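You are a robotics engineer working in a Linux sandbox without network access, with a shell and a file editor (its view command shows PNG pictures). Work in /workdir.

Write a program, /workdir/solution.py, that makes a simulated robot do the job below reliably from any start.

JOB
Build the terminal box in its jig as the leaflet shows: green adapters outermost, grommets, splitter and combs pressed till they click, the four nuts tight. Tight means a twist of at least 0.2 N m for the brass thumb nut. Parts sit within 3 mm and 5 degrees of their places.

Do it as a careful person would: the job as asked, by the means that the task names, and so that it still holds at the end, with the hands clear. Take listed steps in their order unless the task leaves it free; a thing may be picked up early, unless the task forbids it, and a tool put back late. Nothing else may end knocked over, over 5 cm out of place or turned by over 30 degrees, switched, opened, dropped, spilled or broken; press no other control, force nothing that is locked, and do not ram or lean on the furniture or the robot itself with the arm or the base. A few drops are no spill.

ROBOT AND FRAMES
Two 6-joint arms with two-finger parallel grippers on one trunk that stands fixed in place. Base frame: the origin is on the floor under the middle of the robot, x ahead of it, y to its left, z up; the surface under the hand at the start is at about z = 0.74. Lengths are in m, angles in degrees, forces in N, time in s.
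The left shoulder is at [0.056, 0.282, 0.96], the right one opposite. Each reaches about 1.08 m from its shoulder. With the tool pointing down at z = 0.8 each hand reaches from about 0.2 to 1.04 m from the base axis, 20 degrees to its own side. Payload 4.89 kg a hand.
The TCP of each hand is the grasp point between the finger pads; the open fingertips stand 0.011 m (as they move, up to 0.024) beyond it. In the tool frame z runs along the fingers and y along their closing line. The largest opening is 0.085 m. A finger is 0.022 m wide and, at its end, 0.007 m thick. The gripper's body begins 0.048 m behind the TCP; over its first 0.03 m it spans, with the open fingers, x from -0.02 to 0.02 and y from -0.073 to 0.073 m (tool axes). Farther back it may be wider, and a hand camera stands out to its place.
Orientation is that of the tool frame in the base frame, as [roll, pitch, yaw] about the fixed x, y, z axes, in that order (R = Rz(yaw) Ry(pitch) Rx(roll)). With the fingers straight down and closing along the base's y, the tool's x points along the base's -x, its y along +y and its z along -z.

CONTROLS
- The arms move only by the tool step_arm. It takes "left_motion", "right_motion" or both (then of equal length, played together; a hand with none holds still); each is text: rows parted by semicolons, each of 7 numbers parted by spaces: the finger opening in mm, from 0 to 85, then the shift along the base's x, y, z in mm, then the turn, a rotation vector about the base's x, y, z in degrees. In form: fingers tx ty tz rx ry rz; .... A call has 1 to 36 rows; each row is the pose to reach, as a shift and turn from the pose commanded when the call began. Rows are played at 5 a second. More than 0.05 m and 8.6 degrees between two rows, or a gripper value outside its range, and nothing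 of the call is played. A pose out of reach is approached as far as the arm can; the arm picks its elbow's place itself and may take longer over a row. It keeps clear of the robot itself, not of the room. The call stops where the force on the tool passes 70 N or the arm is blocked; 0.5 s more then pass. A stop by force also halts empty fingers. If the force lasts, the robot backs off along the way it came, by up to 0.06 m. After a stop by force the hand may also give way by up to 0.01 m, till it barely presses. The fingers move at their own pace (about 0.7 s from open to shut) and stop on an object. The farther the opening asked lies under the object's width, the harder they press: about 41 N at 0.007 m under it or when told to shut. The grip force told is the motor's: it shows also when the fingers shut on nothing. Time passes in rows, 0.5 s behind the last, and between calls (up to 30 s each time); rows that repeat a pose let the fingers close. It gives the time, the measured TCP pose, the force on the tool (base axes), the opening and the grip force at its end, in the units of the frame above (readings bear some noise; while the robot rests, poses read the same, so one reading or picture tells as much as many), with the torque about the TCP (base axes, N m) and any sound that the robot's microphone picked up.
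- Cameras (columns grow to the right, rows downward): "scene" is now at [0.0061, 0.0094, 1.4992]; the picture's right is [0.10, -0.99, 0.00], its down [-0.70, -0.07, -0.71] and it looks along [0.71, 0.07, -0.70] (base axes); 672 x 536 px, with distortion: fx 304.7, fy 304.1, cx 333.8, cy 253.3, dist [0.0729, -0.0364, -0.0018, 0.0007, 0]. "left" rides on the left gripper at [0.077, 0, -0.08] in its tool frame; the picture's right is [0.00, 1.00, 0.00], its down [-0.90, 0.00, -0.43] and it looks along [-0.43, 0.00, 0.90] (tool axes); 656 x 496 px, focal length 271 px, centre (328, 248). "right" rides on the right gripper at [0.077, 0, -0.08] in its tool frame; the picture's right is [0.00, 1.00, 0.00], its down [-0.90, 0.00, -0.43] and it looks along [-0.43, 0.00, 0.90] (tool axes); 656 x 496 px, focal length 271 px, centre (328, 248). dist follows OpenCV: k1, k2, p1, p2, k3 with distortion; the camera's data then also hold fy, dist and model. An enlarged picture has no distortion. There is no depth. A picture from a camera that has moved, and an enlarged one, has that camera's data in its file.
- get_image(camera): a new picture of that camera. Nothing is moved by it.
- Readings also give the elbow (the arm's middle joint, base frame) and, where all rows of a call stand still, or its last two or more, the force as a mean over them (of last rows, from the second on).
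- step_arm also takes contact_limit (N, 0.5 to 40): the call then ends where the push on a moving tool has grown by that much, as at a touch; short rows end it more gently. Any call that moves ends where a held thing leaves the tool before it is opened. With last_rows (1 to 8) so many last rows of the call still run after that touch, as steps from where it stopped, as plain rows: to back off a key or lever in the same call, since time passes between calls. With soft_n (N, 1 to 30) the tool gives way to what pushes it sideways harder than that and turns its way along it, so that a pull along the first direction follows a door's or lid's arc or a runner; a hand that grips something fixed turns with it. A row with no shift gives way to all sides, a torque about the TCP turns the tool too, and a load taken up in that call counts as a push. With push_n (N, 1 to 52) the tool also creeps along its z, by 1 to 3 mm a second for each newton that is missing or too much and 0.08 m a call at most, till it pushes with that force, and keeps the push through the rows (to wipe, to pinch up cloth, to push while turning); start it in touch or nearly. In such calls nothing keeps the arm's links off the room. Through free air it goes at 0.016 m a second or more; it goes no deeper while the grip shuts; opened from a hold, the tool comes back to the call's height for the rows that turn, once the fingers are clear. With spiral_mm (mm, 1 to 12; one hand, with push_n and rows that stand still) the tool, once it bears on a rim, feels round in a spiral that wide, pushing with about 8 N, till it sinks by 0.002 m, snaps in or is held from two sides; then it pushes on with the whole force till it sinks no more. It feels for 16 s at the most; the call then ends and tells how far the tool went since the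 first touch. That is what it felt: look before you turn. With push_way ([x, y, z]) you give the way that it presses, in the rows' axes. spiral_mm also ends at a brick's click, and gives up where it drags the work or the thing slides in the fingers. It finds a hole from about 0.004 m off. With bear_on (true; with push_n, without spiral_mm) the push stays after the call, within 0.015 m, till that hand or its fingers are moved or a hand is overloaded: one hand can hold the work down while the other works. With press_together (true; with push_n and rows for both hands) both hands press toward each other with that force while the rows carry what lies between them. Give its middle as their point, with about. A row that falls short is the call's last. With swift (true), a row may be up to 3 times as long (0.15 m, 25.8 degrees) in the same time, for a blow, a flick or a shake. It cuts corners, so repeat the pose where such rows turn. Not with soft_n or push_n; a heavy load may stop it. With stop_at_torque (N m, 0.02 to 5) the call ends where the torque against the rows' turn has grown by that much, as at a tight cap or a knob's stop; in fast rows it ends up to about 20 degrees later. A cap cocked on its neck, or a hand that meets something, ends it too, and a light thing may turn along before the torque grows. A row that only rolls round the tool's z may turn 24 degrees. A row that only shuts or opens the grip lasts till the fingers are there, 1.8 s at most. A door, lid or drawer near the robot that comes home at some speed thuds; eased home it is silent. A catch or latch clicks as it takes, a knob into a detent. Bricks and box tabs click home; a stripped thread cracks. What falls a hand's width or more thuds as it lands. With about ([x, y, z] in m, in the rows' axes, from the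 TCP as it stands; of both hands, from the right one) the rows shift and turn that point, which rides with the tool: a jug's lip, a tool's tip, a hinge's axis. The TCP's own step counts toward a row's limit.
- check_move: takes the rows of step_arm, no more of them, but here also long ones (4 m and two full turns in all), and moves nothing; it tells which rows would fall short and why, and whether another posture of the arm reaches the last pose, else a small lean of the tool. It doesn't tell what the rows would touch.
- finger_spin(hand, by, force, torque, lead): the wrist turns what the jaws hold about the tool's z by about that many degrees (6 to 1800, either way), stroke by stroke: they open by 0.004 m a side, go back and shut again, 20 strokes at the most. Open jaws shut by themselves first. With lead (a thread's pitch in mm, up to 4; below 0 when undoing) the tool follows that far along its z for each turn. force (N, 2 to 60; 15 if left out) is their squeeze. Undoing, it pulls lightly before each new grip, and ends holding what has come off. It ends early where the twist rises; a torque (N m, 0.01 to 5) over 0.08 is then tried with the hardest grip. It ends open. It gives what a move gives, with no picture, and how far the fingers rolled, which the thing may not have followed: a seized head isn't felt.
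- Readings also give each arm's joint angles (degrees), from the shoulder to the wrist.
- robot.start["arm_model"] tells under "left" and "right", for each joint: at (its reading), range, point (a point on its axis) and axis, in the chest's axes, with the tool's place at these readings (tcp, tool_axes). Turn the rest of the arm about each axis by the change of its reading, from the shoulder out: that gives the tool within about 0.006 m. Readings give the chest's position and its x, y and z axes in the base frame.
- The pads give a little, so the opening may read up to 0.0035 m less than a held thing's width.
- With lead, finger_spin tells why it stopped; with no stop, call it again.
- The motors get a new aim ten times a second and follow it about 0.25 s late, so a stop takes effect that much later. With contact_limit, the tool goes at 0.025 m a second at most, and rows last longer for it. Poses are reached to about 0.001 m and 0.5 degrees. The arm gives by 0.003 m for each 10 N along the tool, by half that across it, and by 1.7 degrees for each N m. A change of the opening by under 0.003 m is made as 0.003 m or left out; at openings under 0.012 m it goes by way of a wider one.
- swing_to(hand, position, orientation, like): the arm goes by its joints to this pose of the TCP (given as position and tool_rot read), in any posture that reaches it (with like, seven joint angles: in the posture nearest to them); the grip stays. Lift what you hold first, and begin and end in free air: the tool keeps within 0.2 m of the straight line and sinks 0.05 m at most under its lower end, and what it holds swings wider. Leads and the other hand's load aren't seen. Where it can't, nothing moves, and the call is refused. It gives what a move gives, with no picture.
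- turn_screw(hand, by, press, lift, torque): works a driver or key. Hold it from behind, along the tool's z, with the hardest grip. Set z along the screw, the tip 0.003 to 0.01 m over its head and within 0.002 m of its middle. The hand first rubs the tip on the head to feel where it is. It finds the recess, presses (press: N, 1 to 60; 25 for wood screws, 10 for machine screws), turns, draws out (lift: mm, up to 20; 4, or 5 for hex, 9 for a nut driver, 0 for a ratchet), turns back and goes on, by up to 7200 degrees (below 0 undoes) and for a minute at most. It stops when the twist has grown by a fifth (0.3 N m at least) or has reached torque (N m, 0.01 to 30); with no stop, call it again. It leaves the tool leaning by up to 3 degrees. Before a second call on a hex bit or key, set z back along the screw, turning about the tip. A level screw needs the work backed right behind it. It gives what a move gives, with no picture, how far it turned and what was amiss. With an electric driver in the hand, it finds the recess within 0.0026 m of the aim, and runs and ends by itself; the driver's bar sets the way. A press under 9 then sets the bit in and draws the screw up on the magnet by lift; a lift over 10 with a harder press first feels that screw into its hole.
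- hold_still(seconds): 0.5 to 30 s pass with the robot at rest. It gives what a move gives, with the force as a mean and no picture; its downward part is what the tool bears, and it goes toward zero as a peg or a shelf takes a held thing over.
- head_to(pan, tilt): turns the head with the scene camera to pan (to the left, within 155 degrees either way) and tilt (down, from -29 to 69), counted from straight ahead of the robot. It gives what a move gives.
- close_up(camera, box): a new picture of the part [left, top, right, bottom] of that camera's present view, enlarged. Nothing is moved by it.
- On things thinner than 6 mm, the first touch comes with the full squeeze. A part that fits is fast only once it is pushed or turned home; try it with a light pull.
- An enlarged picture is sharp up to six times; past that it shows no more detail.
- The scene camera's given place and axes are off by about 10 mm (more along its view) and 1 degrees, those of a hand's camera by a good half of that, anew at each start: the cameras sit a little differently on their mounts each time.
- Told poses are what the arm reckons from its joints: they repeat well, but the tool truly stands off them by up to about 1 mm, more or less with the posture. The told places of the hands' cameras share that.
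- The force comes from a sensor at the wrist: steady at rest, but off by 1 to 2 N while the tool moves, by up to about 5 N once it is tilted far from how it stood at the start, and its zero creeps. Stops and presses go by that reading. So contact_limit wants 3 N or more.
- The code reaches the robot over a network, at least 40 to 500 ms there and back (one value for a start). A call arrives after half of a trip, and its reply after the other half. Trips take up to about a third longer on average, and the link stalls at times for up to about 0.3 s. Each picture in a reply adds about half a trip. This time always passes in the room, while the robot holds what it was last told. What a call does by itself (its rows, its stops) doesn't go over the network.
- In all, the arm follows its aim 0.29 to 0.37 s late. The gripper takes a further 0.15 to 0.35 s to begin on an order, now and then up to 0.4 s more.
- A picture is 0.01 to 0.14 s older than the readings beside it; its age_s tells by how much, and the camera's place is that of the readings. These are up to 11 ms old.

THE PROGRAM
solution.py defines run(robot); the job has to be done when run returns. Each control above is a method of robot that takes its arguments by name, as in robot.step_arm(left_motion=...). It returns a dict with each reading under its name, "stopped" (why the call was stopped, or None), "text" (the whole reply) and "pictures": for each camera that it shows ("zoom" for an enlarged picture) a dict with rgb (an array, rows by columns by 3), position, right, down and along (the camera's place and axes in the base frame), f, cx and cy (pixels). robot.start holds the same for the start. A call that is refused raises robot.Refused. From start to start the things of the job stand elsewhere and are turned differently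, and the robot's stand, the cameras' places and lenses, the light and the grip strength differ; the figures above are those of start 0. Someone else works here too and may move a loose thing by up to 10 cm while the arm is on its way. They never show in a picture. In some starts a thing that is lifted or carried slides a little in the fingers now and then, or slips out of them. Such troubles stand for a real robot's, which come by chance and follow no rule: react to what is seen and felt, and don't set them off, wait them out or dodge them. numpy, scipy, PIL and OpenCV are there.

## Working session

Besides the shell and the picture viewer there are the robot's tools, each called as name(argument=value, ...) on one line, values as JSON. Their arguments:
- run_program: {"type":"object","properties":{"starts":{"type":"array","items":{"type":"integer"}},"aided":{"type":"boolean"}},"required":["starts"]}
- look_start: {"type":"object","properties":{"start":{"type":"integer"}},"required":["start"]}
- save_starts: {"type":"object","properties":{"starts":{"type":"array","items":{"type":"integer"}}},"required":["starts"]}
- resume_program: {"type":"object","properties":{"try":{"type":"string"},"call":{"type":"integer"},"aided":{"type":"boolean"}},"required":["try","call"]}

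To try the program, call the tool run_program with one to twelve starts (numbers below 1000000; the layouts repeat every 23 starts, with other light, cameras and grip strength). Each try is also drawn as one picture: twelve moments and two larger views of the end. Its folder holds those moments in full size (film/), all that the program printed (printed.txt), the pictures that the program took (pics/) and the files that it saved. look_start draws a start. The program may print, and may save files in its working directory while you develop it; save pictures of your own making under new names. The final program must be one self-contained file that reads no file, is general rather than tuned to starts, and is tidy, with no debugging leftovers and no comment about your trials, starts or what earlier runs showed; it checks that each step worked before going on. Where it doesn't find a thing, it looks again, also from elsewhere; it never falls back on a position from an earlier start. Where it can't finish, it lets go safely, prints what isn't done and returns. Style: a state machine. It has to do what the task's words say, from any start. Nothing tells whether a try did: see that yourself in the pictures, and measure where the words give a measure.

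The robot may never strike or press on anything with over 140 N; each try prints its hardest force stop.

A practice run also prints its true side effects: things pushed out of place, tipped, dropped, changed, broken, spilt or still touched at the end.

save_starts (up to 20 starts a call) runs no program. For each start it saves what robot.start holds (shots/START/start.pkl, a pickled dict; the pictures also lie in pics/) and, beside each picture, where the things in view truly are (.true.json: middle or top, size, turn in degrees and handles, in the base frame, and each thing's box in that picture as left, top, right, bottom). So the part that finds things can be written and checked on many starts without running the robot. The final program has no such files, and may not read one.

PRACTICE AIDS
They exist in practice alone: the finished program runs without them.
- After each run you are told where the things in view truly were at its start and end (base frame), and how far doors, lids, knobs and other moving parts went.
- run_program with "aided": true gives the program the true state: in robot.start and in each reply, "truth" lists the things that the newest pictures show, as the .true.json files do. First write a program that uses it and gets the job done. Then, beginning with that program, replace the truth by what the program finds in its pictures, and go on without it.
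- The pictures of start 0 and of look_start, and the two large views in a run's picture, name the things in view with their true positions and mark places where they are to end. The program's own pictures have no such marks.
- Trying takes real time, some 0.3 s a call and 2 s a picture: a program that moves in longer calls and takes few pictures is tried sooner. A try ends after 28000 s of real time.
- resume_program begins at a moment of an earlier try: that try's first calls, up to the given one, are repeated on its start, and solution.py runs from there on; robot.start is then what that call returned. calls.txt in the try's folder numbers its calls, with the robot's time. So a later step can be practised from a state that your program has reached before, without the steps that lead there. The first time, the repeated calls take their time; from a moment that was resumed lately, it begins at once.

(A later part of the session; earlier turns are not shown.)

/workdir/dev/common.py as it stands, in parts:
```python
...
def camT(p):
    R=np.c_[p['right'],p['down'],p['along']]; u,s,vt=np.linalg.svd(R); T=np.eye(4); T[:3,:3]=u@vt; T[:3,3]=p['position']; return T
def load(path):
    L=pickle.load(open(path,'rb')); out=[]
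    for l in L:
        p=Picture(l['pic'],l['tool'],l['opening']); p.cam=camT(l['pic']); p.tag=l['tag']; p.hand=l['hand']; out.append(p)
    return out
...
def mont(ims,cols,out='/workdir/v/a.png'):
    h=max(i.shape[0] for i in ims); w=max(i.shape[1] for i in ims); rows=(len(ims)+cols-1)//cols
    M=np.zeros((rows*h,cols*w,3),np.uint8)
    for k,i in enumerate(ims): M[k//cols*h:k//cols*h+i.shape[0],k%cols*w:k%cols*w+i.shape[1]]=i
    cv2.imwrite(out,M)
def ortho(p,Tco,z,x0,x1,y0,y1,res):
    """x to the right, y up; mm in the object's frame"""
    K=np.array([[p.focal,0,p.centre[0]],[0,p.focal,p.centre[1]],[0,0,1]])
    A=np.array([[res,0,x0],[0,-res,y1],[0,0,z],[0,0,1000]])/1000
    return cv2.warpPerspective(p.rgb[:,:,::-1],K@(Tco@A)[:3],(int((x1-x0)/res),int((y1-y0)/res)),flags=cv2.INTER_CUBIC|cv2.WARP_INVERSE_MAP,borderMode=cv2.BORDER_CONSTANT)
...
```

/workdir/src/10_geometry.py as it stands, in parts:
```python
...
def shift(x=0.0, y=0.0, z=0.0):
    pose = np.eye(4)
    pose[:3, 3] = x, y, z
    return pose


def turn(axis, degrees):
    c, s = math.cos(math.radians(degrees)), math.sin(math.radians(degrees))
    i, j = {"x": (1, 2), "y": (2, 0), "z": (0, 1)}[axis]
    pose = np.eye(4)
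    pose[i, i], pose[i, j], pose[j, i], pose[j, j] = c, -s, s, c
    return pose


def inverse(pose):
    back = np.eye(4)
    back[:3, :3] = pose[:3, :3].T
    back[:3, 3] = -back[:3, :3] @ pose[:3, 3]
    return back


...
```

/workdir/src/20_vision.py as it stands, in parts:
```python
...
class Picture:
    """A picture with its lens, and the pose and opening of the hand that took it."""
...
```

```bash
cd /workdir; cat >> dev/common.py <<'EOF'
def toolpose(s,h):
    T=np.eye(4); T[:3,:3]=Rotation.from_euler('xyz',s[h+'_tool_rot'],degrees=True).as_matrix(); T[:3,3]=s[h+'_position']; return T
def loadrun(d):
    """pictures of a run with the hooks' log"""
    D=pickle.load(open(d+'/log.pkl','rb'))
    files=[f for f in sorted(glob.glob(d+'/pics/*.png'),key=lambda f:int(f.split('/')[-1].split('_')[0])) if not f.split('/')[-1].startswith('000_')]
    es=[e for e in D['log'] if 'pic' in e]; out=[]
    assert len(es)==len(files),(len(es),len(files))
    for e,f in zip(es,files):
        h=e['args']['camera']
        if h=='scene': continue
        p=Picture(dict(e['pic'],rgb=cv2.imread(f)[:,:,::-1].copy()),toolpose(e['state'],h),e['state'][h+'_opening']*1000)
        p.hand=h;p.n=e['n'];p.truth=e['reply'].get('truth');p.file=f;p.where=e['where'];p.cam=camT(e['pic']); out.append(p)
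    return out
EOF
cat > dev/v1.py <<'EOF'
exec(open('/workdir/dev/common.py').read())
ims=[]
for i in range(12):
    P=loadrun(f'runs/006_start{i}')
    a=ortho(P[0],inverse(P[0].tool@N)@shift(0,0,.74)@turn('z',-90),0,-850,-180,520,1180,2.6)
    b=ortho(P[1],inverse(P[1].tool@N)@shift(0,0,.74)@turn('z',-90),0,-180,520,520,1180,2.6)
    ims.append(np.hstack([a,b]))
mont(ims,3)
print(len(P[0].truth),P[0].truth[0])
EOF
python3 dev/v1.py
```

```text
16 {'name': 'green duplex adapter', 'centre': [0.856, -0.254, 0.753], 'size': [0.027, 0.018, 0.026], 'yaw': -68.0, 'tilt': 0, 'foot_top_z': [0.74, 0.766]}
```

View /workdir/v/a.png

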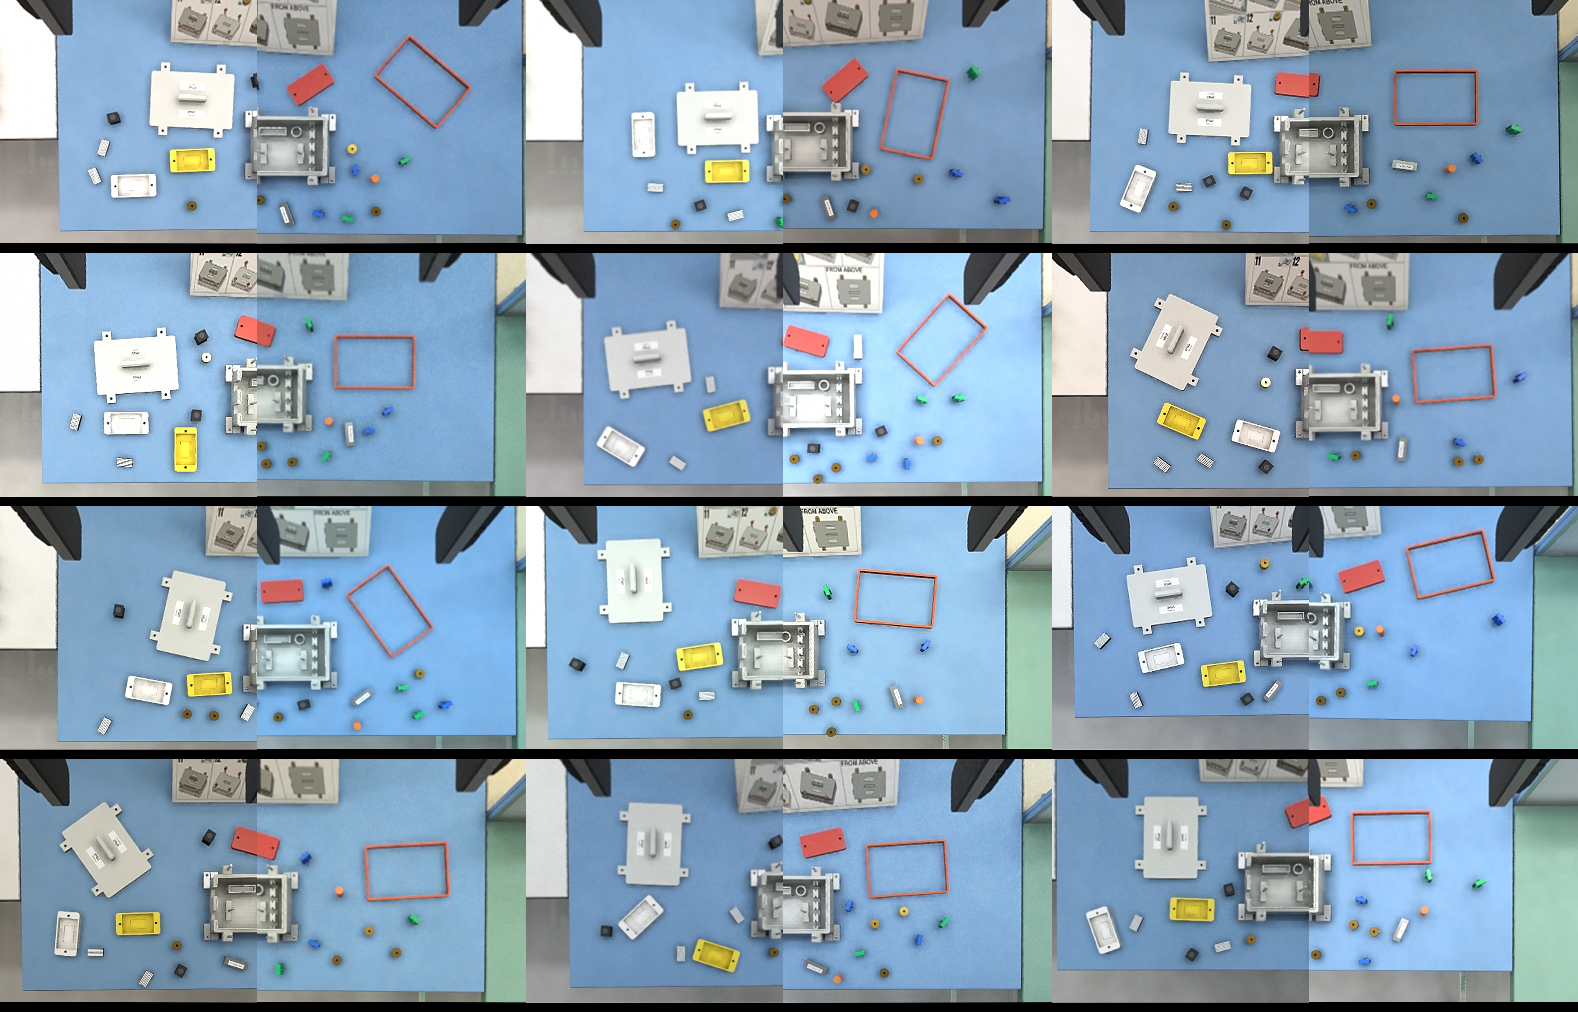

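```bash
cd /workdir && cat src/00_head.py src/10_geometry.py src/20_vision.py
```

```text
import math
from collections import namedtuple

import cv2
import numpy as np
from scipy.spatial import ConvexHull
from scipy.spatial.transform import Rotation

# ---------------------------------------------------------------------------------------------------------------------
# Poses and solid models
# ---------------------------------------------------------------------------------------------------------------------

MM = 0.001
UP = np.array([0.0, 0.0, 1.0])


def shift(x=0.0, y=0.0, z=0.0):
    pose = np.eye(4)
    pose[:3, 3] = x, y, z
    return pose


def turn(axis, degrees):
    c, s = math.cos(math.radians(degrees)), math.sin(math.radians(degrees))
    i, j = {"x": (1, 2), "y": (2, 0), "z": (0, 1)}[axis]
    pose = np.eye(4)
    pose[i, i], pose[i, j], pose[j, i], pose[j, j] = c, -s, s, c
    return pose


def inverse(pose):
    back = np.eye(4)
    back[:3, :3] = pose[:3, :3].T
    back[:3, 3] = -back[:3, :3] @ pose[:3, 3]
    return back


def nudge(six):
    """The pose of a shift in mm and a rotation vector in degrees."""
    pose = shift(*(np.asarray(six[:3]) * MM))
    pose[:3, :3] = cv2.Rodrigues(np.radians(np.asarray(six[3:], float)))[0]
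    return pose


def difference(pose, base):
    """The six numbers that nudge base into pose, in base's own axes."""
    step = inverse(base) @ pose
    return np.r_[step[:3, 3] / MM, Rotation.from_matrix(step[:3, :3]).as_rotvec(degrees=True)]


def carry(pose, points):
    return np.asarray(points) @ pose[:3, :3].T + pose[:3, 3]


def heading(pose):
    return math.degrees(math.atan2(pose[1, 0], pose[0, 0]))


def wrap(degrees, period=360.0):
    return (degrees + period / 2) % period - period / 2


def ring(radius, count=24, x=0.0, y=0.0):
    angles = np.arange(count) * 2 * math.pi / count
    return np.c_[x + radius * np.cos(angles), y + radius * np.sin(angles)]


def outline(length, width, radius=0.0, x=0.0, y=0.0):
    """A rectangle, with rounded corners if a radius is given."""
    points = []
    for quarter, (sx, sy) in enumerate([(1, 1), (-1, 1), (-1, -1), (1, -1)]):
        angles = (quarter + np.linspace(0, 1, 5 if radius else 1)) * math.pi / 2
        points.append(np.c_[x + sx * (length / 2 - radius) + radius * np.cos(angles),
                            y + sy * (width / 2 - radius) + radius * np.sin(angles)])
    return np.vstack(points)


def level(polygon, z):
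    return np.c_[polygon, np.full(len(polygon), float(z))]


def prism(polygon, low, high):
    return np.vstack([level(polygon, low), level(polygon, high)])


def block(x0, x1, y0, y1, z0, z1, bevel=0.0):
    """The corners of a box whose upper and lower edges may be bevelled."""
    def layer(inset):
        return outline(abs(x1 - x0) - 2 * inset, abs(y1 - y0) - 2 * inset, 0, (x0 + x1) / 2, (y0 + y1) / 2)
    if not bevel:
        return prism(layer(0), z0, z1)
    return np.vstack([prism(layer(bevel), z0, z1), prism(layer(0), z0 + bevel, z1 - bevel)])


def rod(radius, z0, z1, bevel=0.0, x=0.0, y=0.0):
    """The corners of an upright cylinder whose upper edge may be bevelled."""
    return np.vstack([prism(ring(radius, 24, x, y), z0, z1 - bevel), level(ring(radius - bevel, 24, x, y), z1)])


class Shape:
    """Convex solids and lines drawn on upward faces, given in mm; kept in metres as points along their edges."""

    def __init__(self, solids, lines=(), spacing=1.5, creases=True):
        self.corners = np.vstack(solids) * MM
        self.spacing = spacing * MM
        edges, planes = [], []
        for number, corners in enumerate(solids):
            hull = ConvexHull(corners * MM)
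            planes.append(np.unique(hull.equations.round(7), axis=0))
            for face, neighbours in enumerate(hull.neighbors):
                for far, other in enumerate(neighbours):
                    one, two = hull.equations[face, :3], hull.equations[other, :3]
                    if face < other and one @ two < 0.9999:
                        a, b = hull.points[np.delete(hull.simplices[face], far)]
                        edges.append((a, b, one, two, creases and one @ two < 0.8, number))
        for line in lines:
            edges += [(a * MM, b * MM, UP, UP, True, -1) for a, b in zip(line, np.roll(line, -1, axis=0))]
        self.planes = np.vstack(planes)
        self.first_plane = np.cumsum([0] + [len(p) for p in planes[:-1]])
        rows = []
        for index, (a, b, one, two, crease, number) in enumerate(edges):
            length = np.linalg.norm(b - a)
            count = max(1, round(length / self.spacing))
            rows += [np.r_[a + (b - a) * (k + 0.5) / count, (b - a) / length, one, two, crease, number,
                           length / count / self.spacing, index] for k in range(count)]
        rows = np.array(rows)
        outside = np.maximum.reduceat(rows[:, :3] @ self.planes[:, :3].T + self.planes[:, 3], self.first_plane, axis=1)
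        own = rows[:, 13:14] == np.arange(len(solids))
        rows = rows[(rows[:, 13] < 0) | np.all((outside > 2e-5) | own, axis=1)]
        self.points, self.tangents, self.one, self.two = (rows[:, k:k + 3] for k in (0, 3, 6, 9))
        self.crease, self.share, self.edge = rows[:, 12] > 0, rows[:, 14], rows[:, 15].astype(int)

    def hides(self, eye, points, margin=0.0):
        """Which of the points are hidden from the eye by this shape, grown by the margin."""
        normals, offsets = self.planes[:, :3], self.planes[:, 3] - margin + 5e-5
        at_eye = normals @ eye + offsets
        rise = points @ normals.T + offsets - at_eye
        where = -at_eye / np.where(np.abs(rise) < 1e-12, 1e-12, rise)
        enters = np.maximum.reduceat(np.where(rise < -1e-12, where, 0.0), self.first_plane, axis=1)
        leaves = np.minimum.reduceat(np.where(rise < -1e-12, 1.0, where), self.first_plane, axis=1)
        return np.any(np.maximum(enters, 0.0) < np.minimum(leaves, 1.0), axis=1)

    def facing(self, eye):
        """The numbers of the edge points that show from the eye."""
        toward = eye - self.points
        one, two = (self.one * toward).sum(1) > 0, (self.two * toward).sum(1) > 0
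        chosen = np.flatnonzero((one != two) | (one & two & self.crease))
        return chosen[~self.hides(eye, self.points[chosen])]
# ---------------------------------------------------------------------------------------------------------------------
# Fitting models to the edges in pictures
# ---------------------------------------------------------------------------------------------------------------------

class Picture:
    """A picture with its lens, and the pose and opening of the hand that took it."""

    def __init__(self, data, tool, opening):
        self.rgb, self.tool, self.opening = data["rgb"], tool, opening
        self.focal, self.centre = data["f"], np.array([data["cx"], data["cy"]]) - 0.5
        self.size = np.array(self.rgb.shape[1::-1])
        self.smooth = cv2.GaussianBlur(np.sqrt(self.rgb.astype(np.float32) + 4) * 16, (0, 0), 0.8)

    def pixels(self, points):
        """Where points given in the camera's frame appear."""
        return points[..., :2] / np.maximum(points[..., 2:], 1e-3) * self.focal + self.centre

    def rays(self, pixels):
        return np.c_[(np.asarray(pixels, float) - self.centre) / self.focal, np.ones(len(pixels))]

    def shows(self, pixels, border=3):
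        return np.all((pixels > border) & (pixels < self.size - 1 - border), axis=-1)

    def steps(self, pixels, normals, reach):
        """The strength of the colour step at half-pixel offsets along each normal."""
        offsets = np.arange(-2 * reach - 1, 2 * reach + 2) / 2
        profile = 0.0
        for aside in (-1.5, 0.0, 1.5):
            middle = pixels + aside * normals[:, ::-1] * [1, -1]
            spots = (middle[:, None] + offsets[:, None] * normals[:, None]).astype(np.float32)
            profile = profile + cv2.remap(self.smooth, spots, None, cv2.INTER_CUBIC, borderMode=cv2.BORDER_REPLICATE) / 3
        return offsets[1:-1], np.linalg.norm(profile[:, 2:] - profile[:, :-2], axis=2) / math.sqrt(3)


class Sight:
    """One shape in one picture. pose(x) is its pose in the camera's frame; screens are (shape, pose) that may hide it."""

    def __init__(self, picture, shape, pose, screens=()):
        self.picture, self.shape, self.pose, self.screens = picture, shape, pose, screens

    def choose(self, x):
        pose = self.pose(x)
        chosen = self.shape.facing(inverse(pose)[:3, 3])
        seen = carry(pose, self.shape.points[chosen])
        keep = self.picture.shows(self.picture.pixels(seen)) & (seen[:, 2] > 0.02)
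        for screen, screen_pose in self.screens:
            back = inverse(screen_pose)
            keep[keep] = ~screen.hides(back[:3, 3], carry(back, seen[keep]))
        self.chosen = chosen[keep]

    def project(self, x):
        return self.picture.pixels(carry(self.pose(x), self.shape.points[self.chosen]))

    def measure(self, x, reach_mm):
        """Per edge point: pixel, normal, offset to the likeliest edge in pixels, its clarity, and pixels per mm."""
        pose, picture = self.pose(x), self.picture
        seen = carry(pose, self.shape.points[self.chosen])
        pixels = picture.pixels(seen)
        along = picture.pixels(seen + self.shape.tangents[self.chosen] @ pose[:3, :3].T * MM) - pixels
        scale = picture.focal * MM / seen[:, 2]
        length = np.linalg.norm(along, axis=1) + 1e-9
        normals = along[:, ::-1] * [1, -1] / length[:, None]
        reach = np.maximum(reach_mm * scale, 1.5)
        offsets, strength = picture.steps(pixels, normals, int(np.clip(1.5 * np.median(reach), 3, 60)))
        before, here, after = strength[:, :-2], strength[:, 1:-1], strength[:, 2:]
        clarity = here ** 2 / (here ** 2 + 4.0 ** 2)
        score = ((here > before) & (here >= after)) * clarity * here ** 0.5
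        best = np.argmax(score * np.exp(-(offsets[1:-1] / reach[:, None]) ** 2), axis=1)
        rows = np.arange(len(best))
        before, here, after = before[rows, best], here[rows, best], after[rows, best]
        offset = offsets[1:-1][best] + 0.25 * np.clip((after - before) / (2 * here - before - after + 1e-6), -1, 1)
        weight = self.shape.share[self.chosen] * np.minimum(1.0, length / scale)
        return pixels, normals, offset, clarity[rows, best] * (score[rows, best] > 0), weight, scale


Fit = namedtuple("Fit", "x support seen doubt")


def fit(sights, spread, reaches=(4, 2, 1, 0.5), start=None):
    """Finds the numbers x, each expected within its spread of zero, that lay the shapes' edges on the pictures' edges.

    support is the share of the visible edges that were found, seen their length in mm, doubt the error of each number.
    """
    spread = np.asarray(spread, float)
    free = np.flatnonzero(spread > 0)
    x = np.zeros(len(spread)) if start is None else np.array(start, float)
    prior = np.diag(spread[free] ** -2.0)
    normal, found, total = prior, 0.0, 0.0
    for reach in reaches:
        for sight in sights:
            sight.choose(x)
        for _ in range(3):
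            normal, pull, found, total = prior.copy(), -prior @ x[free], 0.0, 0.0
            for sight in sights:
                if not len(sight.chosen):
                    continue
                pixels, normals, offset, clarity, weight, scale = sight.measure(x, reach)
                slopes = np.array([((sight.project(x + 0.01 * np.eye(len(x))[k]) - pixels) * normals).sum(1) / 0.01
                                   for k in free]).T
                weight = weight * sight.shape.spacing / MM
                noise = np.hypot(0.5, 0.2 * scale)
                trust = weight * clarity / noise ** 2 / 4 / (1 + (offset / np.maximum(0.4 * reach * scale, 0.5)) ** 2)
                normal += slopes.T @ (slopes * trust[:, None])
                pull += slopes.T @ (trust * offset)
                found += weight @ (clarity * (np.abs(offset) < np.maximum(0.45 * scale, 0.9)))
                total += weight.sum()
            x[free] += np.linalg.solve(normal, pull)
    doubt = np.zeros(len(x))
    doubt[free] = np.sqrt(np.diag(np.linalg.inv(normal)))
    return Fit(x, found / max(total, 1e-9), total, doubt)
```

```bash
cd /workdir && cat dev/hooks.py dev/common.py dev/house2.py dev/parts.py dev/lib0.py; cat solution.py | head -80
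```

```text
# ---- development hooks (not part of the final program) ----
import pickle as _pickle
import traceback as _tb


class _Spy:
    def __init__(self, robot):
        self._r, self.start, self.Refused, self.log, self.n = robot, robot.start, robot.Refused, [], 0
        self.last = robot.start

    def __getattr__(self, name):
        def call(**k):
            r = getattr(self._r, name)(**k)
            self.n += 1
            if "left_position" in r:
                self.last = r
            e = dict(n=self.n, call=name, args=k, reply={a: b for a, b in r.items() if a != "pictures"},
                     where=[f.name for f in _tb.extract_stack()[:-1]][-5:],
                     state={a: b for a, b in self.last.items() if a.startswith(("left_", "right_"))})
            for c, p in (r.get("pictures") or {}).items():
                e["pic"] = {a: b for a, b in p.items() if a != "rgb"}
            self.log.append(e)
            return r
        return call


_run = run
_print = print
_spy = None
_notes = []


def note(*a):
    _print("[%d]" % (_spy.n if _spy else 0), *[np.round(v, 2) if isinstance(v, (float, np.ndarray)) else v for v in a])


def run(robot):
    global _spy
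    np.set_printoptions(suppress=True, linewidth=200, precision=2)
    _spy = _Spy(robot)
    try:
        _run(_spy)
    finally:
        _pickle.dump(dict(log=_spy.log, notes=_notes, truth=robot.start.get("truth")), open("log.pkl", "wb"))
import pickle,glob,sys
for f in ['00_head','10_geometry','20_vision']: exec(open(f'/workdir/src/{f}.py').read())
np.set_printoptions(suppress=True,linewidth=200,precision=3)
N=np.eye(4); N[:3,:3]=np.array([[0,-0.90255,-0.43058],[1,0,0],[0,-0.43058,0.90255]]); N[:3,3]=[0.077,0,-0.08]
def camT(p):
    R=np.c_[p['right'],p['down'],p['along']]; u,s,vt=np.linalg.svd(R); T=np.eye(4); T[:3,:3]=u@vt; T[:3,3]=p['position']; return T
def load(path):
    L=pickle.load(open(path,'rb')); out=[]
    for l in L:
        p=Picture(l['pic'],l['tool'],l['opening']); p.cam=camT(l['pic']); p.tag=l['tag']; p.hand=l['hand']; out.append(p)
    return out
def draw(sights,x,scale=2):
    im=cv2.resize(sights[0].picture.rgb[:,:,::-1],None,fx=scale,fy=scale,interpolation=cv2.INTER_CUBIC)
    for s in sights:
        s.choose(x)
        for u,v in (s.project(x)+0.5)*scale-0.5: cv2.circle(im,(int(u*16),int(v*16)),14,(255,0,255),-1,cv2.LINE_AA,4)
    return im
def mont(ims,cols,out='/workdir/v/a.png'):
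    h=max(i.shape[0] for i in ims); w=max(i.shape[1] for i in ims); rows=(len(ims)+cols-1)//cols
    M=np.zeros((rows*h,cols*w,3),np.uint8)
    for k,i in enumerate(ims): M[k//cols*h:k//cols*h+i.shape[0],k%cols*w:k%cols*w+i.shape[1]]=i
    cv2.imwrite(out,M)
def ortho(p,Tco,z,x0,x1,y0,y1,res):
    """x to the right, y up; mm in the object's frame"""
    K=np.array([[p.focal,0,p.centre[0]],[0,p.focal,p.centre[1]],[0,0,1]])
    A=np.array([[res,0,x0],[0,-res,y1],[0,0,z],[0,0,1000]])/1000
    return cv2.warpPerspective(p.rgb[:,:,::-1],K@(Tco@A)[:3],(int((x1-x0)/res),int((y1-y0)/res)),flags=cv2.INTER_CUBIC|cv2.WARP_INVERSE_MAP,borderMode=cv2.BORDER_CONSTANT)
def grid(im,x0,x1,y0,y1,res,step=10):
    im=im.copy(); o=im.copy()
    for x in np.arange(np.ceil(x0/step)*step,x1,step):
        u=int(round((x-x0)/res)); cv2.line(o,(u,0),(u,im.shape[0]),(0,0,255),1); cv2.putText(im,'%d'%x,(u+2,12),0,0.4,(0,0,200),1)
    for y in np.arange(np.ceil(y0/step)*step,y1,step):
        v=int(round((y1-y)/res)); cv2.line(o,(0,v),(im.shape[1],v),(0,0,255),1); cv2.putText(im,'%d'%y,(2,v-2),0,0.4,(0,0,200),1)
    return cv2.addWeighted(im,0.75,o,0.25,0)
def toolpose(s,h):
    T=np.eye(4); T[:3,:3]=Rotation.from_euler('xyz',s[h+'_tool_rot'],degrees=True).as_matrix(); T[:3,3]=s[h+'_position']; return T
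def loadrun(d):
    """pictures of a run with the hooks' log"""
    D=pickle.load(open(d+'/log.pkl','rb'))
    files=[f for f in sorted(glob.glob(d+'/pics/*.png'),key=lambda f:int(f.split('/')[-1].split('_')[0])) if not f.split('/')[-1].startswith('000_')]
    es=[e for e in D['log'] if 'pic' in e]; out=[]
    assert len(es)==len(files),(len(es),len(files))
    for e,f in zip(es,files):
        h=e['args']['camera']
        if h=='scene': continue
        p=Picture(dict(e['pic'],rgb=cv2.imread(f)[:,:,::-1].copy()),toolpose(e['state'],h),e['state'][h+'_opening']*1000)
        p.hand=h;p.n=e['n'];p.truth=e['reply'].get('truth');p.file=f;p.where=e['where'];p.cam=camT(e['pic']); out.append(p)
    return out
exec(open('/workdir/dev/common.py').read()); exec(open('dev/edges.py').read())
A=load('runs/004_start0/log.pkl')
M=nudge([2.67,0.99,5.92,0.716,-0.265,0.42])
T1=shift(.799,.116,.74)@turn('z',-89)@nudge([16.5,-3,0,0,0,-0.9])
def part(poly,keep,z0,z1,extra): return prism(np.vstack([poly[keep(poly)],extra]),z0,z1)
O=outline(208,138,6)
sol=[part(O,lambda p:p[:,1]>0,0,42,[[-104,60],[104,60]]),part(O,lambda p:p[:,1]<0,0,42,[[-104,-60],[104,-60]]),block(95,104,-60,60,0,42),block(-104,-95,-60,60,0,18)]
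sol+=[block(-104,-95,a,b,18,42) for a,b in((-60,-39),(-17,17),(39,60))]
sol+=[block(-95,95,60,63,41,46,.8),block(-95,95,-63,-60,41,46,.8),block(95,98,-60,60,41,46,.8)]
sol+=[block(-95,95,-60,60,0,3)]
sol+=[rod(3,10,48,1,x,-13) for x in(-58,34)]+[block(x-8,x+8,-38,12,2,10,1) for x in(-58,34)]
sol+=[rod(3,40,67,1,x,y) for x in(-70,70) for y in(-80,80)]
sol+=[block(-63,3,29,47,3,27),rod(12.6,3,21,0,26,39)]
for y in(-45,-15,15,45):
    for s in(-1,1):
        sol+=[block(60,64.1,y+s*5.4,y+s*9.5,3,30),block(67.9,72,y+s*5.4,y+s*9.5,3,30)]
sol+=[block(60,72,y-5.5,y+5.5,3,30) for y in(-30,0,30)]+[block(60,72,54.5,60,3,30),block(60,72,-60,-54.5,3,30)]
sol+=[block(x-11,x+11,y-11,y+11,20,40,1.5) for x in(-70,70) for y in(-80,80)]
H=Shape(sol,[level(outline(60.6,12.6,0,-30,38),26),level(ring(9.6,24,26,39),21)],1.2)
Z=[p for k,p in enumerate(A) if k%5]
def mk(p,k): return Sight(p,H,lambda x: inverse(p.cam@M@nudge(x[:6]))@nudge(np.r_[x[9+3*k:12+3*k],0,0,0])@T1@nudge([x[6],x[7],0,0,0,x[8]]))
S=[mk(p,k//4) for k,p in enumerate(Z)]
r=fit(S,[1,1,0.1,.2,.2,.2,2,2,1]+[0.2]*24,(2,1,0.5))
print(r.x[:9],r.x[9:].reshape(-1,3).T,r.support)
edge_report(S,r.x,0.8,3,lambda c: c[2]>25 and (c[0]<-90 or abs(c[1])>59 or (c[0]>55 and 0<c[1]<30)or -64<c[0]<4))
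P=[s.pose(r.x) for s in S]
pickle.dump(P,open('dev/hposes.pkl','wb'))
ims=[]
for i,z,box in [(20,30,(52,82,0,30)),(21,21,(11,41,24,54)),(23,27,(-68,-38,23,53)),(22,27,(-22,8,23,53)),(18,42,(-112,-82,12,42)),(25,42,(-112,-82,12,42)),(20,42,(80,110,45,75)),(25,48,(-73,-43,-28,2))]:
    best=max(range(32),key=lambda j: (Z[j].shows(Z[j].pixels(carry(P[j],np.array([[box[0],box[2],z],[box[1],box[3],z]])/1000))).all())*(1000-np.linalg.norm(inverse(P[j])[:2,3]*1000-[box[0]+15,box[2]+15])))
    ims.append(grid(ortho(Z[best],P[best],z,*box,0.075),*box,0.075,5))
mont(ims,4)
exec(open('/workdir/dev/common.py').read()); exec(open('dev/edges.py').read())
A=load('runs/004_start0/log.pkl');B=load('runs/005_start0/log.pkl')
M=nudge([2.67,0.99,5.92,0.716,-0.265,0.42])@nudge([-0.539,-0.923,0,-0.209,0.068,0.091])
def go(name,sh,T,ps,sel=None,minlen=3,reach=0.9):
    print('==',name)
    S=[Sight(p,sh,lambda x,p=p,k=k: inverse(p.cam@M)@nudge(np.r_[x[3+3*k:6+3*k],0,0,0])@T@nudge([x[0],x[1],0,0,0,x[2]])) for k,p in enumerate(ps)]
    r=fit(S,[3,3,2]+[0.25]*(3*len(ps)),(4,2,1,0.5)); print(r.x.round(2),round(r.support,2))
    edge_report(S,r.x,reach,minlen,sel)
    return S,r.x
ims=[]
ad=Shape([block(-13.5,13.5,-5,5,0,26,1),block(-1.5,1.5,-9,9,0,26,1)],[],0.7)
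S,x=go('adapter',ad,shift(.634,.019,.74)@turn('z',71),B[0:4]); ims.append(draw([S[2]],x,0.9))
cap=Shape([rod(9,0,38,1.5)],[],1)
S,x=go('capsule',cap,shift(.72,-.117,.74),B[4:7]); ims.append(draw([S[0]],x,0.9))
yel=Shape([prism(outline(112,56,6),0,12)],[level(ring(3.5,16,s*46,0),12) for s in(-1,1)]+[level(outline(80,50),12)],1.5)
cas=Shape([block(-56,-40,-28,28,0,12),block(40,56,-28,28,0,12),block(-40,40,25,28,0,12),block(-40,40,-28,-25,0,12),block(-40,40,-25,25,0,2),block(-22.3,22.3,-13.3,13.3,2,5)],[level(outline(40.6,22.6),4)],1)
S,x=go('yellow',cas,shift(.758,.355,.74)@turn('z',-88),B[11:15],lambda c:c[2]<11 and abs(c[0])<45,reach=1.5); ims.append(draw([S[2]],x,0.9))
cov=Shape([prism(outline(208,138,6),0,8),block(-25,25,-6,6,7,26,2)]+[block(x-10,x+10,y*69,y*91,0,8) for x in(-70,70) for y in(-1,1)],[level(ring(3.5,16,x,y),8) for x in(-70,70) for y in(-80,80)],2)
S,x=go('cover',cov,shift(.91,.355,.74)@turn('z',-93),B[18:22],lambda c:c[0]>-26 and c[1]<70,reach=1.5); ims.append(draw([S[2]],x,0.9))
gr=Shape([block(-9,-5,-14,14,-12,12,1),block(5,9,-14,14,-12,12,1),block(-5,5,-10.6,10.6,-12,12,1)],[],0.7)
S,x=go('grommet',gr,shift(.865,.552,.749)@turn('z',-167)@turn('y',90),B[22:26]); ims.append(draw([S[2]],x,0.9))
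sp=Shape([block(-30,30,-10.5,10.5,0,12)],[level(outline(40,10,0,0,3.5),12)],1)
S,x=go('splitter',sp,shift(.631,.101,.74)@turn('z',-160),B[26:30]); ims.append(draw([S[2]],x,0.9))
cb=Shape([block(-20,20,-11,11,0,7.5)],[],1)
S,x=go('comb',cb,shift(.721,.603,.74)@turn('z',-157),B[30:34]); ims.append(draw([S[2]],x,0.9))
nut=Shape([rod(12.3,5,15,1),rod(7,0,5)],[level(ring(3.2,16),15)],1)
S,x=go('nut',nut,shift(.644,.357,.74),B[34:38]); ims.append(draw([S[2]],x,0.9))
mont([i[30:-30,70:-70] for i in ims],4)
import numpy as np, pickle, cv2
from scipy.spatial.transform import Rotation as Rot
def pose(p,R):
    T=np.eye(4); T[:3,:3]=R; T[:3,3]=p; return T
DOWN=np.diag([-1.,1,-1])
def Rz(a): return Rot.from_euler('z',a,degrees=True).as_matrix()
def Ry(a): return Rot.from_euler('y',a,degrees=True).as_matrix()
def Rx(a): return Rot.from_euler('x',a,degrees=True).as_matrix()
CAMP=np.array([0.077,0,-0.08]); CAMZ=np.array([-0.43,0,0.9]); CAMZ/=np.linalg.norm(CAMZ)
class Bot:
    def __init__(s,robot):
        s.r=robot; s.last=robot.start; s.log=[]
        s.cmd={h:s.T(h) for h in('left','right')}
        s.op={h:s.last[h+'_opening']*1000 for h in('left','right')}
    def T(s,h):
        return pose(s.last[h+'_position'],Rot.from_euler('xyz',s.last[h+'_tool_rot'],degrees=True).as_matrix())
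    def take(s,r):
        if 'left_position' in r: s.last=r
        return r
    def swing(s,h,T):
        r=s.take(s.r.swing_to(hand=h,position=[float(v) for v in T[:3,3]],orientation=[float(v) for v in Rot.from_matrix(T[:3,:3]).as_euler('xyz',degrees=True)]))
        s.cmd[h]=T.copy(); return r
    def move(s,h,T,op=None,step=0.04,astep=8,hold=0,**k):
        A=s.cmd[h]; d=T[:3,3]-A[:3,3]; w=Rot.from_matrix(T[:3,:3]@A[:3,:3].T).as_rotvec(degrees=True)
        n=int(max(1,np.ceil(np.linalg.norm(d)/step),np.ceil(np.linalg.norm(w)/astep)))
        if op is not None: s.op[h]=op
        o=min(85,s.op[h])
        fr=list(np.arange(1,n+1)/n)+[1]*hold
        rows=';'.join('%.2f %.3f %.3f %.3f %.3f %.3f %.3f'%(o,*(d*f*1000),*(w*f)) for f in fr)
        r=s.take(s.r.step_arm(**{h+'_motion':rows},**k))
        s.cmd[h]=T.copy() if not r['stopped'] else s.T(h)
        return r
    def shot(s,h,tag,box=None):
        r=s.r.get_image(camera=h) if box is None else s.r.close_up(camera=h,box=[int(v) for v in box])
        p=r['pictures'][h if box is None else 'zoom']
        s.log.append(dict(tag=tag,hand=h,pic=p,tool=s.T(h),opening=s.last[h+'_opening'],truth=r.get('truth'),joints=s.last[h+'_joint angles']))
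        return p
    def zoom_at(s,h,tag,P,half):
        T=s.T(h); c=T[:3,3]+T[:3,:3]@CAMP; z=T[:3,:3]@CAMZ; x=T[:3,1]; y=np.cross(z,x)
        q=np.array(P)-c; u=328+271.2*q@x/(q@z); v=248+271.2*q@y/(q@z)
        w=max(55,271.2*half/(q@z)); hh=w*496/656
        u=np.clip(u,w,656-w); v=np.clip(v,hh,496-hh)
        return s.shot(h,tag,[u-w,v-hh,u+w,v+hh])
    def save(s,name='log.pkl'):
        pickle.dump(s.log,open(name,'wb'))
def look_pose(P,dist,yaw=0,tilt=0):
    """tool pose whose camera axis passes through P; tilt is the tool's"""
    R=Rz(yaw)@Ry(-tilt)@DOWN
    c=np.array(P)-R@CAMZ*dist
    return pose(c-R@CAMP,R)
import numpy as np, pickle, cv2
from scipy.spatial.transform import Rotation as Rot
def pose(p,R):
    T=np.eye(4); T[:3,:3]=R; T[:3,3]=p; return T
DOWN=np.diag([-1.,1,-1])
def Rz(a): return Rot.from_euler('z',a,degrees=True).as_matrix()
def Ry(a): return Rot.from_euler('y',a,degrees=True).as_matrix()
def Rx(a): return Rot.from_euler('x',a,degrees=True).as_matrix()
CAMP=np.array([0.077,0,-0.08]); CAMZ=np.array([-0.43,0,0.9]); CAMZ/=np.linalg.norm(CAMZ)
class Bot:
    def __init__(s,robot):
        s.r=robot; s.last=robot.start; s.log=[]
        s.cmd={h:s.T(h) for h in('left','right')}
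        s.op={h:s.last[h+'_opening']*1000 for h in('left','right')}
    def T(s,h):
        return pose(s.last[h+'_position'],Rot.from_euler('xyz',s.last[h+'_tool_rot'],degrees=True).as_matrix())
    def take(s,r):
        if 'left_position' in r: s.last=r
        return r
    def swing(s,h,T):
        r=s.take(s.r.swing_to(hand=h,position=[float(v) for v in T[:3,3]],orientation=[float(v) for v in Rot.from_matrix(T[:3,:3]).as_euler('xyz',degrees=True)]))
        s.cmd[h]=T.copy(); return r
    def move(s,h,T,op=None,step=0.04,astep=8,hold=0,**k):
        A=s.cmd[h]; d=T[:3,3]-A[:3,3]; w=Rot.from_matrix(T[:3,:3]@A[:3,:3].T).as_rotvec(degrees=True)
        n=int(max(1,np.ceil(np.linalg.norm(d)/step),np.ceil(np.linalg.norm(w)/astep)))
        if op is not None: s.op[h]=op
        o=min(85,s.op[h])
        fr=list(np.arange(1,n+1)/n)+[1]*hold
        rows=';'.join('%.2f %.3f %.3f %.3f %.3f %.3f %.3f'%(o,*(d*f*1000),*(w*f)) for f in fr)
        r=s.take(s.r.step_arm(**{h+'_motion':rows},**k))
        s.cmd[h]=T.copy() if not r['stopped'] else s.T(h)
        return r
    def shot(s,h,tag,box=None):
        r=s.r.get_image(camera=h) if box is None else s.r.close_up(camera=h,box=[int(v) for v in box])
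        p=r['pictures'][h if box is None else 'zoom']
        s.log.append(dict(tag=tag,hand=h,pic=p,tool=s.T(h),opening=s.last[h+'_opening'],truth=r.get('truth'),joints=s.last[h+'_joint angles']))
        return p
    def zoom_at(s,h,tag,P,half):
        T=s.T(h); c=T[:3,3]+T[:3,:3]@CAMP; z=T[:3,:3]@CAMZ; x=T[:3,1]; y=np.cross(z,x)
        q=np.array(P)-c; u=328+271.2*q@x/(q@z); v=248+271.2*q@y/(q@z)
        w=max(55,271.2*half/(q@z)); hh=w*496/656
        u=np.clip(u,w,656-w); v=np.clip(v,hh,496-hh)
        return s.shot(h,tag,[u-w,v-hh,u+w,v+hh])
    def save(s,name='log.pkl'):
        pickle.dump(s.log,open(name,'wb'))
def look_pose(P,dist,yaw=0,tilt=0):
    """tool pose whose camera axis passes through P; tilt is the tool's"""
    R=Rz(yaw)@Ry(-tilt)@DOWN
    c=np.array(P)-R@CAMZ*dist
    return pose(c-R@CAMP,R)
def run(robot):
    b=Bot(robot)
    b.swing('left',pose([0.777,0.42,1.16],DOWN))
    b.swing('right',pose([0.777,-0.06,1.16],DOWN))
    b.move('right',b.cmd['right'],hold=1)
    b.shot('left','survey'); b.shot('right','survey')
    b.shot('right','survey',[330,40,656,300])


# ---- development hooks (not part of the final program) ----
import pickle as _pickle
import traceback as _tb


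class _Spy:
    def __init__(self, robot):
        self._r, self.start, self.Refused, self.log, self.n = robot, robot.start, robot.Refused, [], 0
        self.last = robot.start

    def __getattr__(self, name):
        def call(**k):
            r = getattr(self._r, name)(**k)
            self.n += 1
            if "left_position" in r:
                self.last = r
            e = dict(n=self.n, call=name, args=k, reply={a: b for a, b in r.items() if a != "pictures"},
                     where=[f.name for f in _tb.extract_stack()[:-1]][-5:],
                     state={a: b for a, b in self.last.items() if a.startswith(("left_", "right_"))})
            for c, p in (r.get("pictures") or {}).items():
                e["pic"] = {a: b for a, b in p.items() if a != "rgb"}
```

View /workdir/start0/pics/000_scene.png

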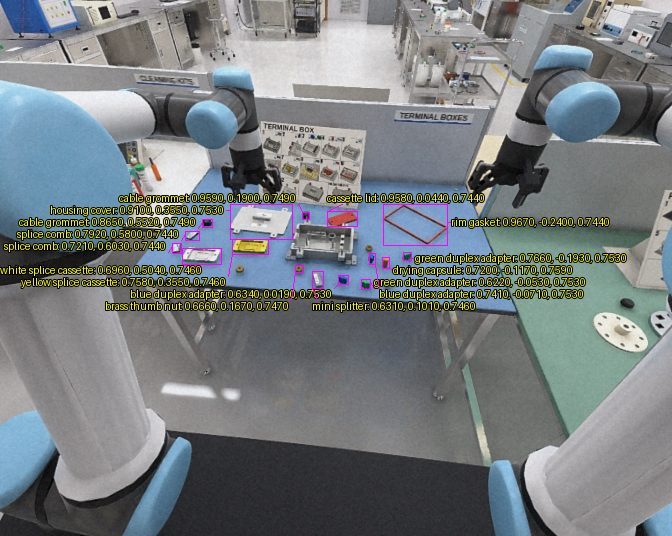

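```bash
cd /workdir; ls runs runs/006_start0 runs/006_start0/pics; python3 -c "
import json
d=json.load(open('shots/0/pics/000_scene.true.json')) if False else None
import glob
print(glob.glob('shots/0/**',recursive=True))
"
```

```text
runs:
002_start0
003_start0
004_start0
005_start0
006_start0
006_start1
006_start10
006_start11
006_start2
006_start3
006_start4
006_start5
006_start6
006_start7
006_start8
006_start9

runs/006_start0:
calls.txt
film
film.png
log.pkl
pics
printed.txt
solution.py

runs/006_start0/pics:
000_left.json
000_left.png
000_right.json
000_right.png
000_scene.json
000_scene.png
005_left.json
005_left.png
006_right.json
006_right.png
007_zoom.json
007_zoom.png
['shots/0/', 'shots/0/start.pkl', 'shots/0/pics', 'shots/0/pics/000_scene.png', 'shots/0/pics/000_left.json', 'shots/0/pics/000_left.png', 'shots/0/pics/000_scene.json', 'shots/0/pics/000_scene.true.json', 'shots/0/pics/000_right.true.json', 'shots/0/pics/000_right.png', 'shots/0/pics/000_left.true.json', 'shots/0/pics/000_right.json']
```

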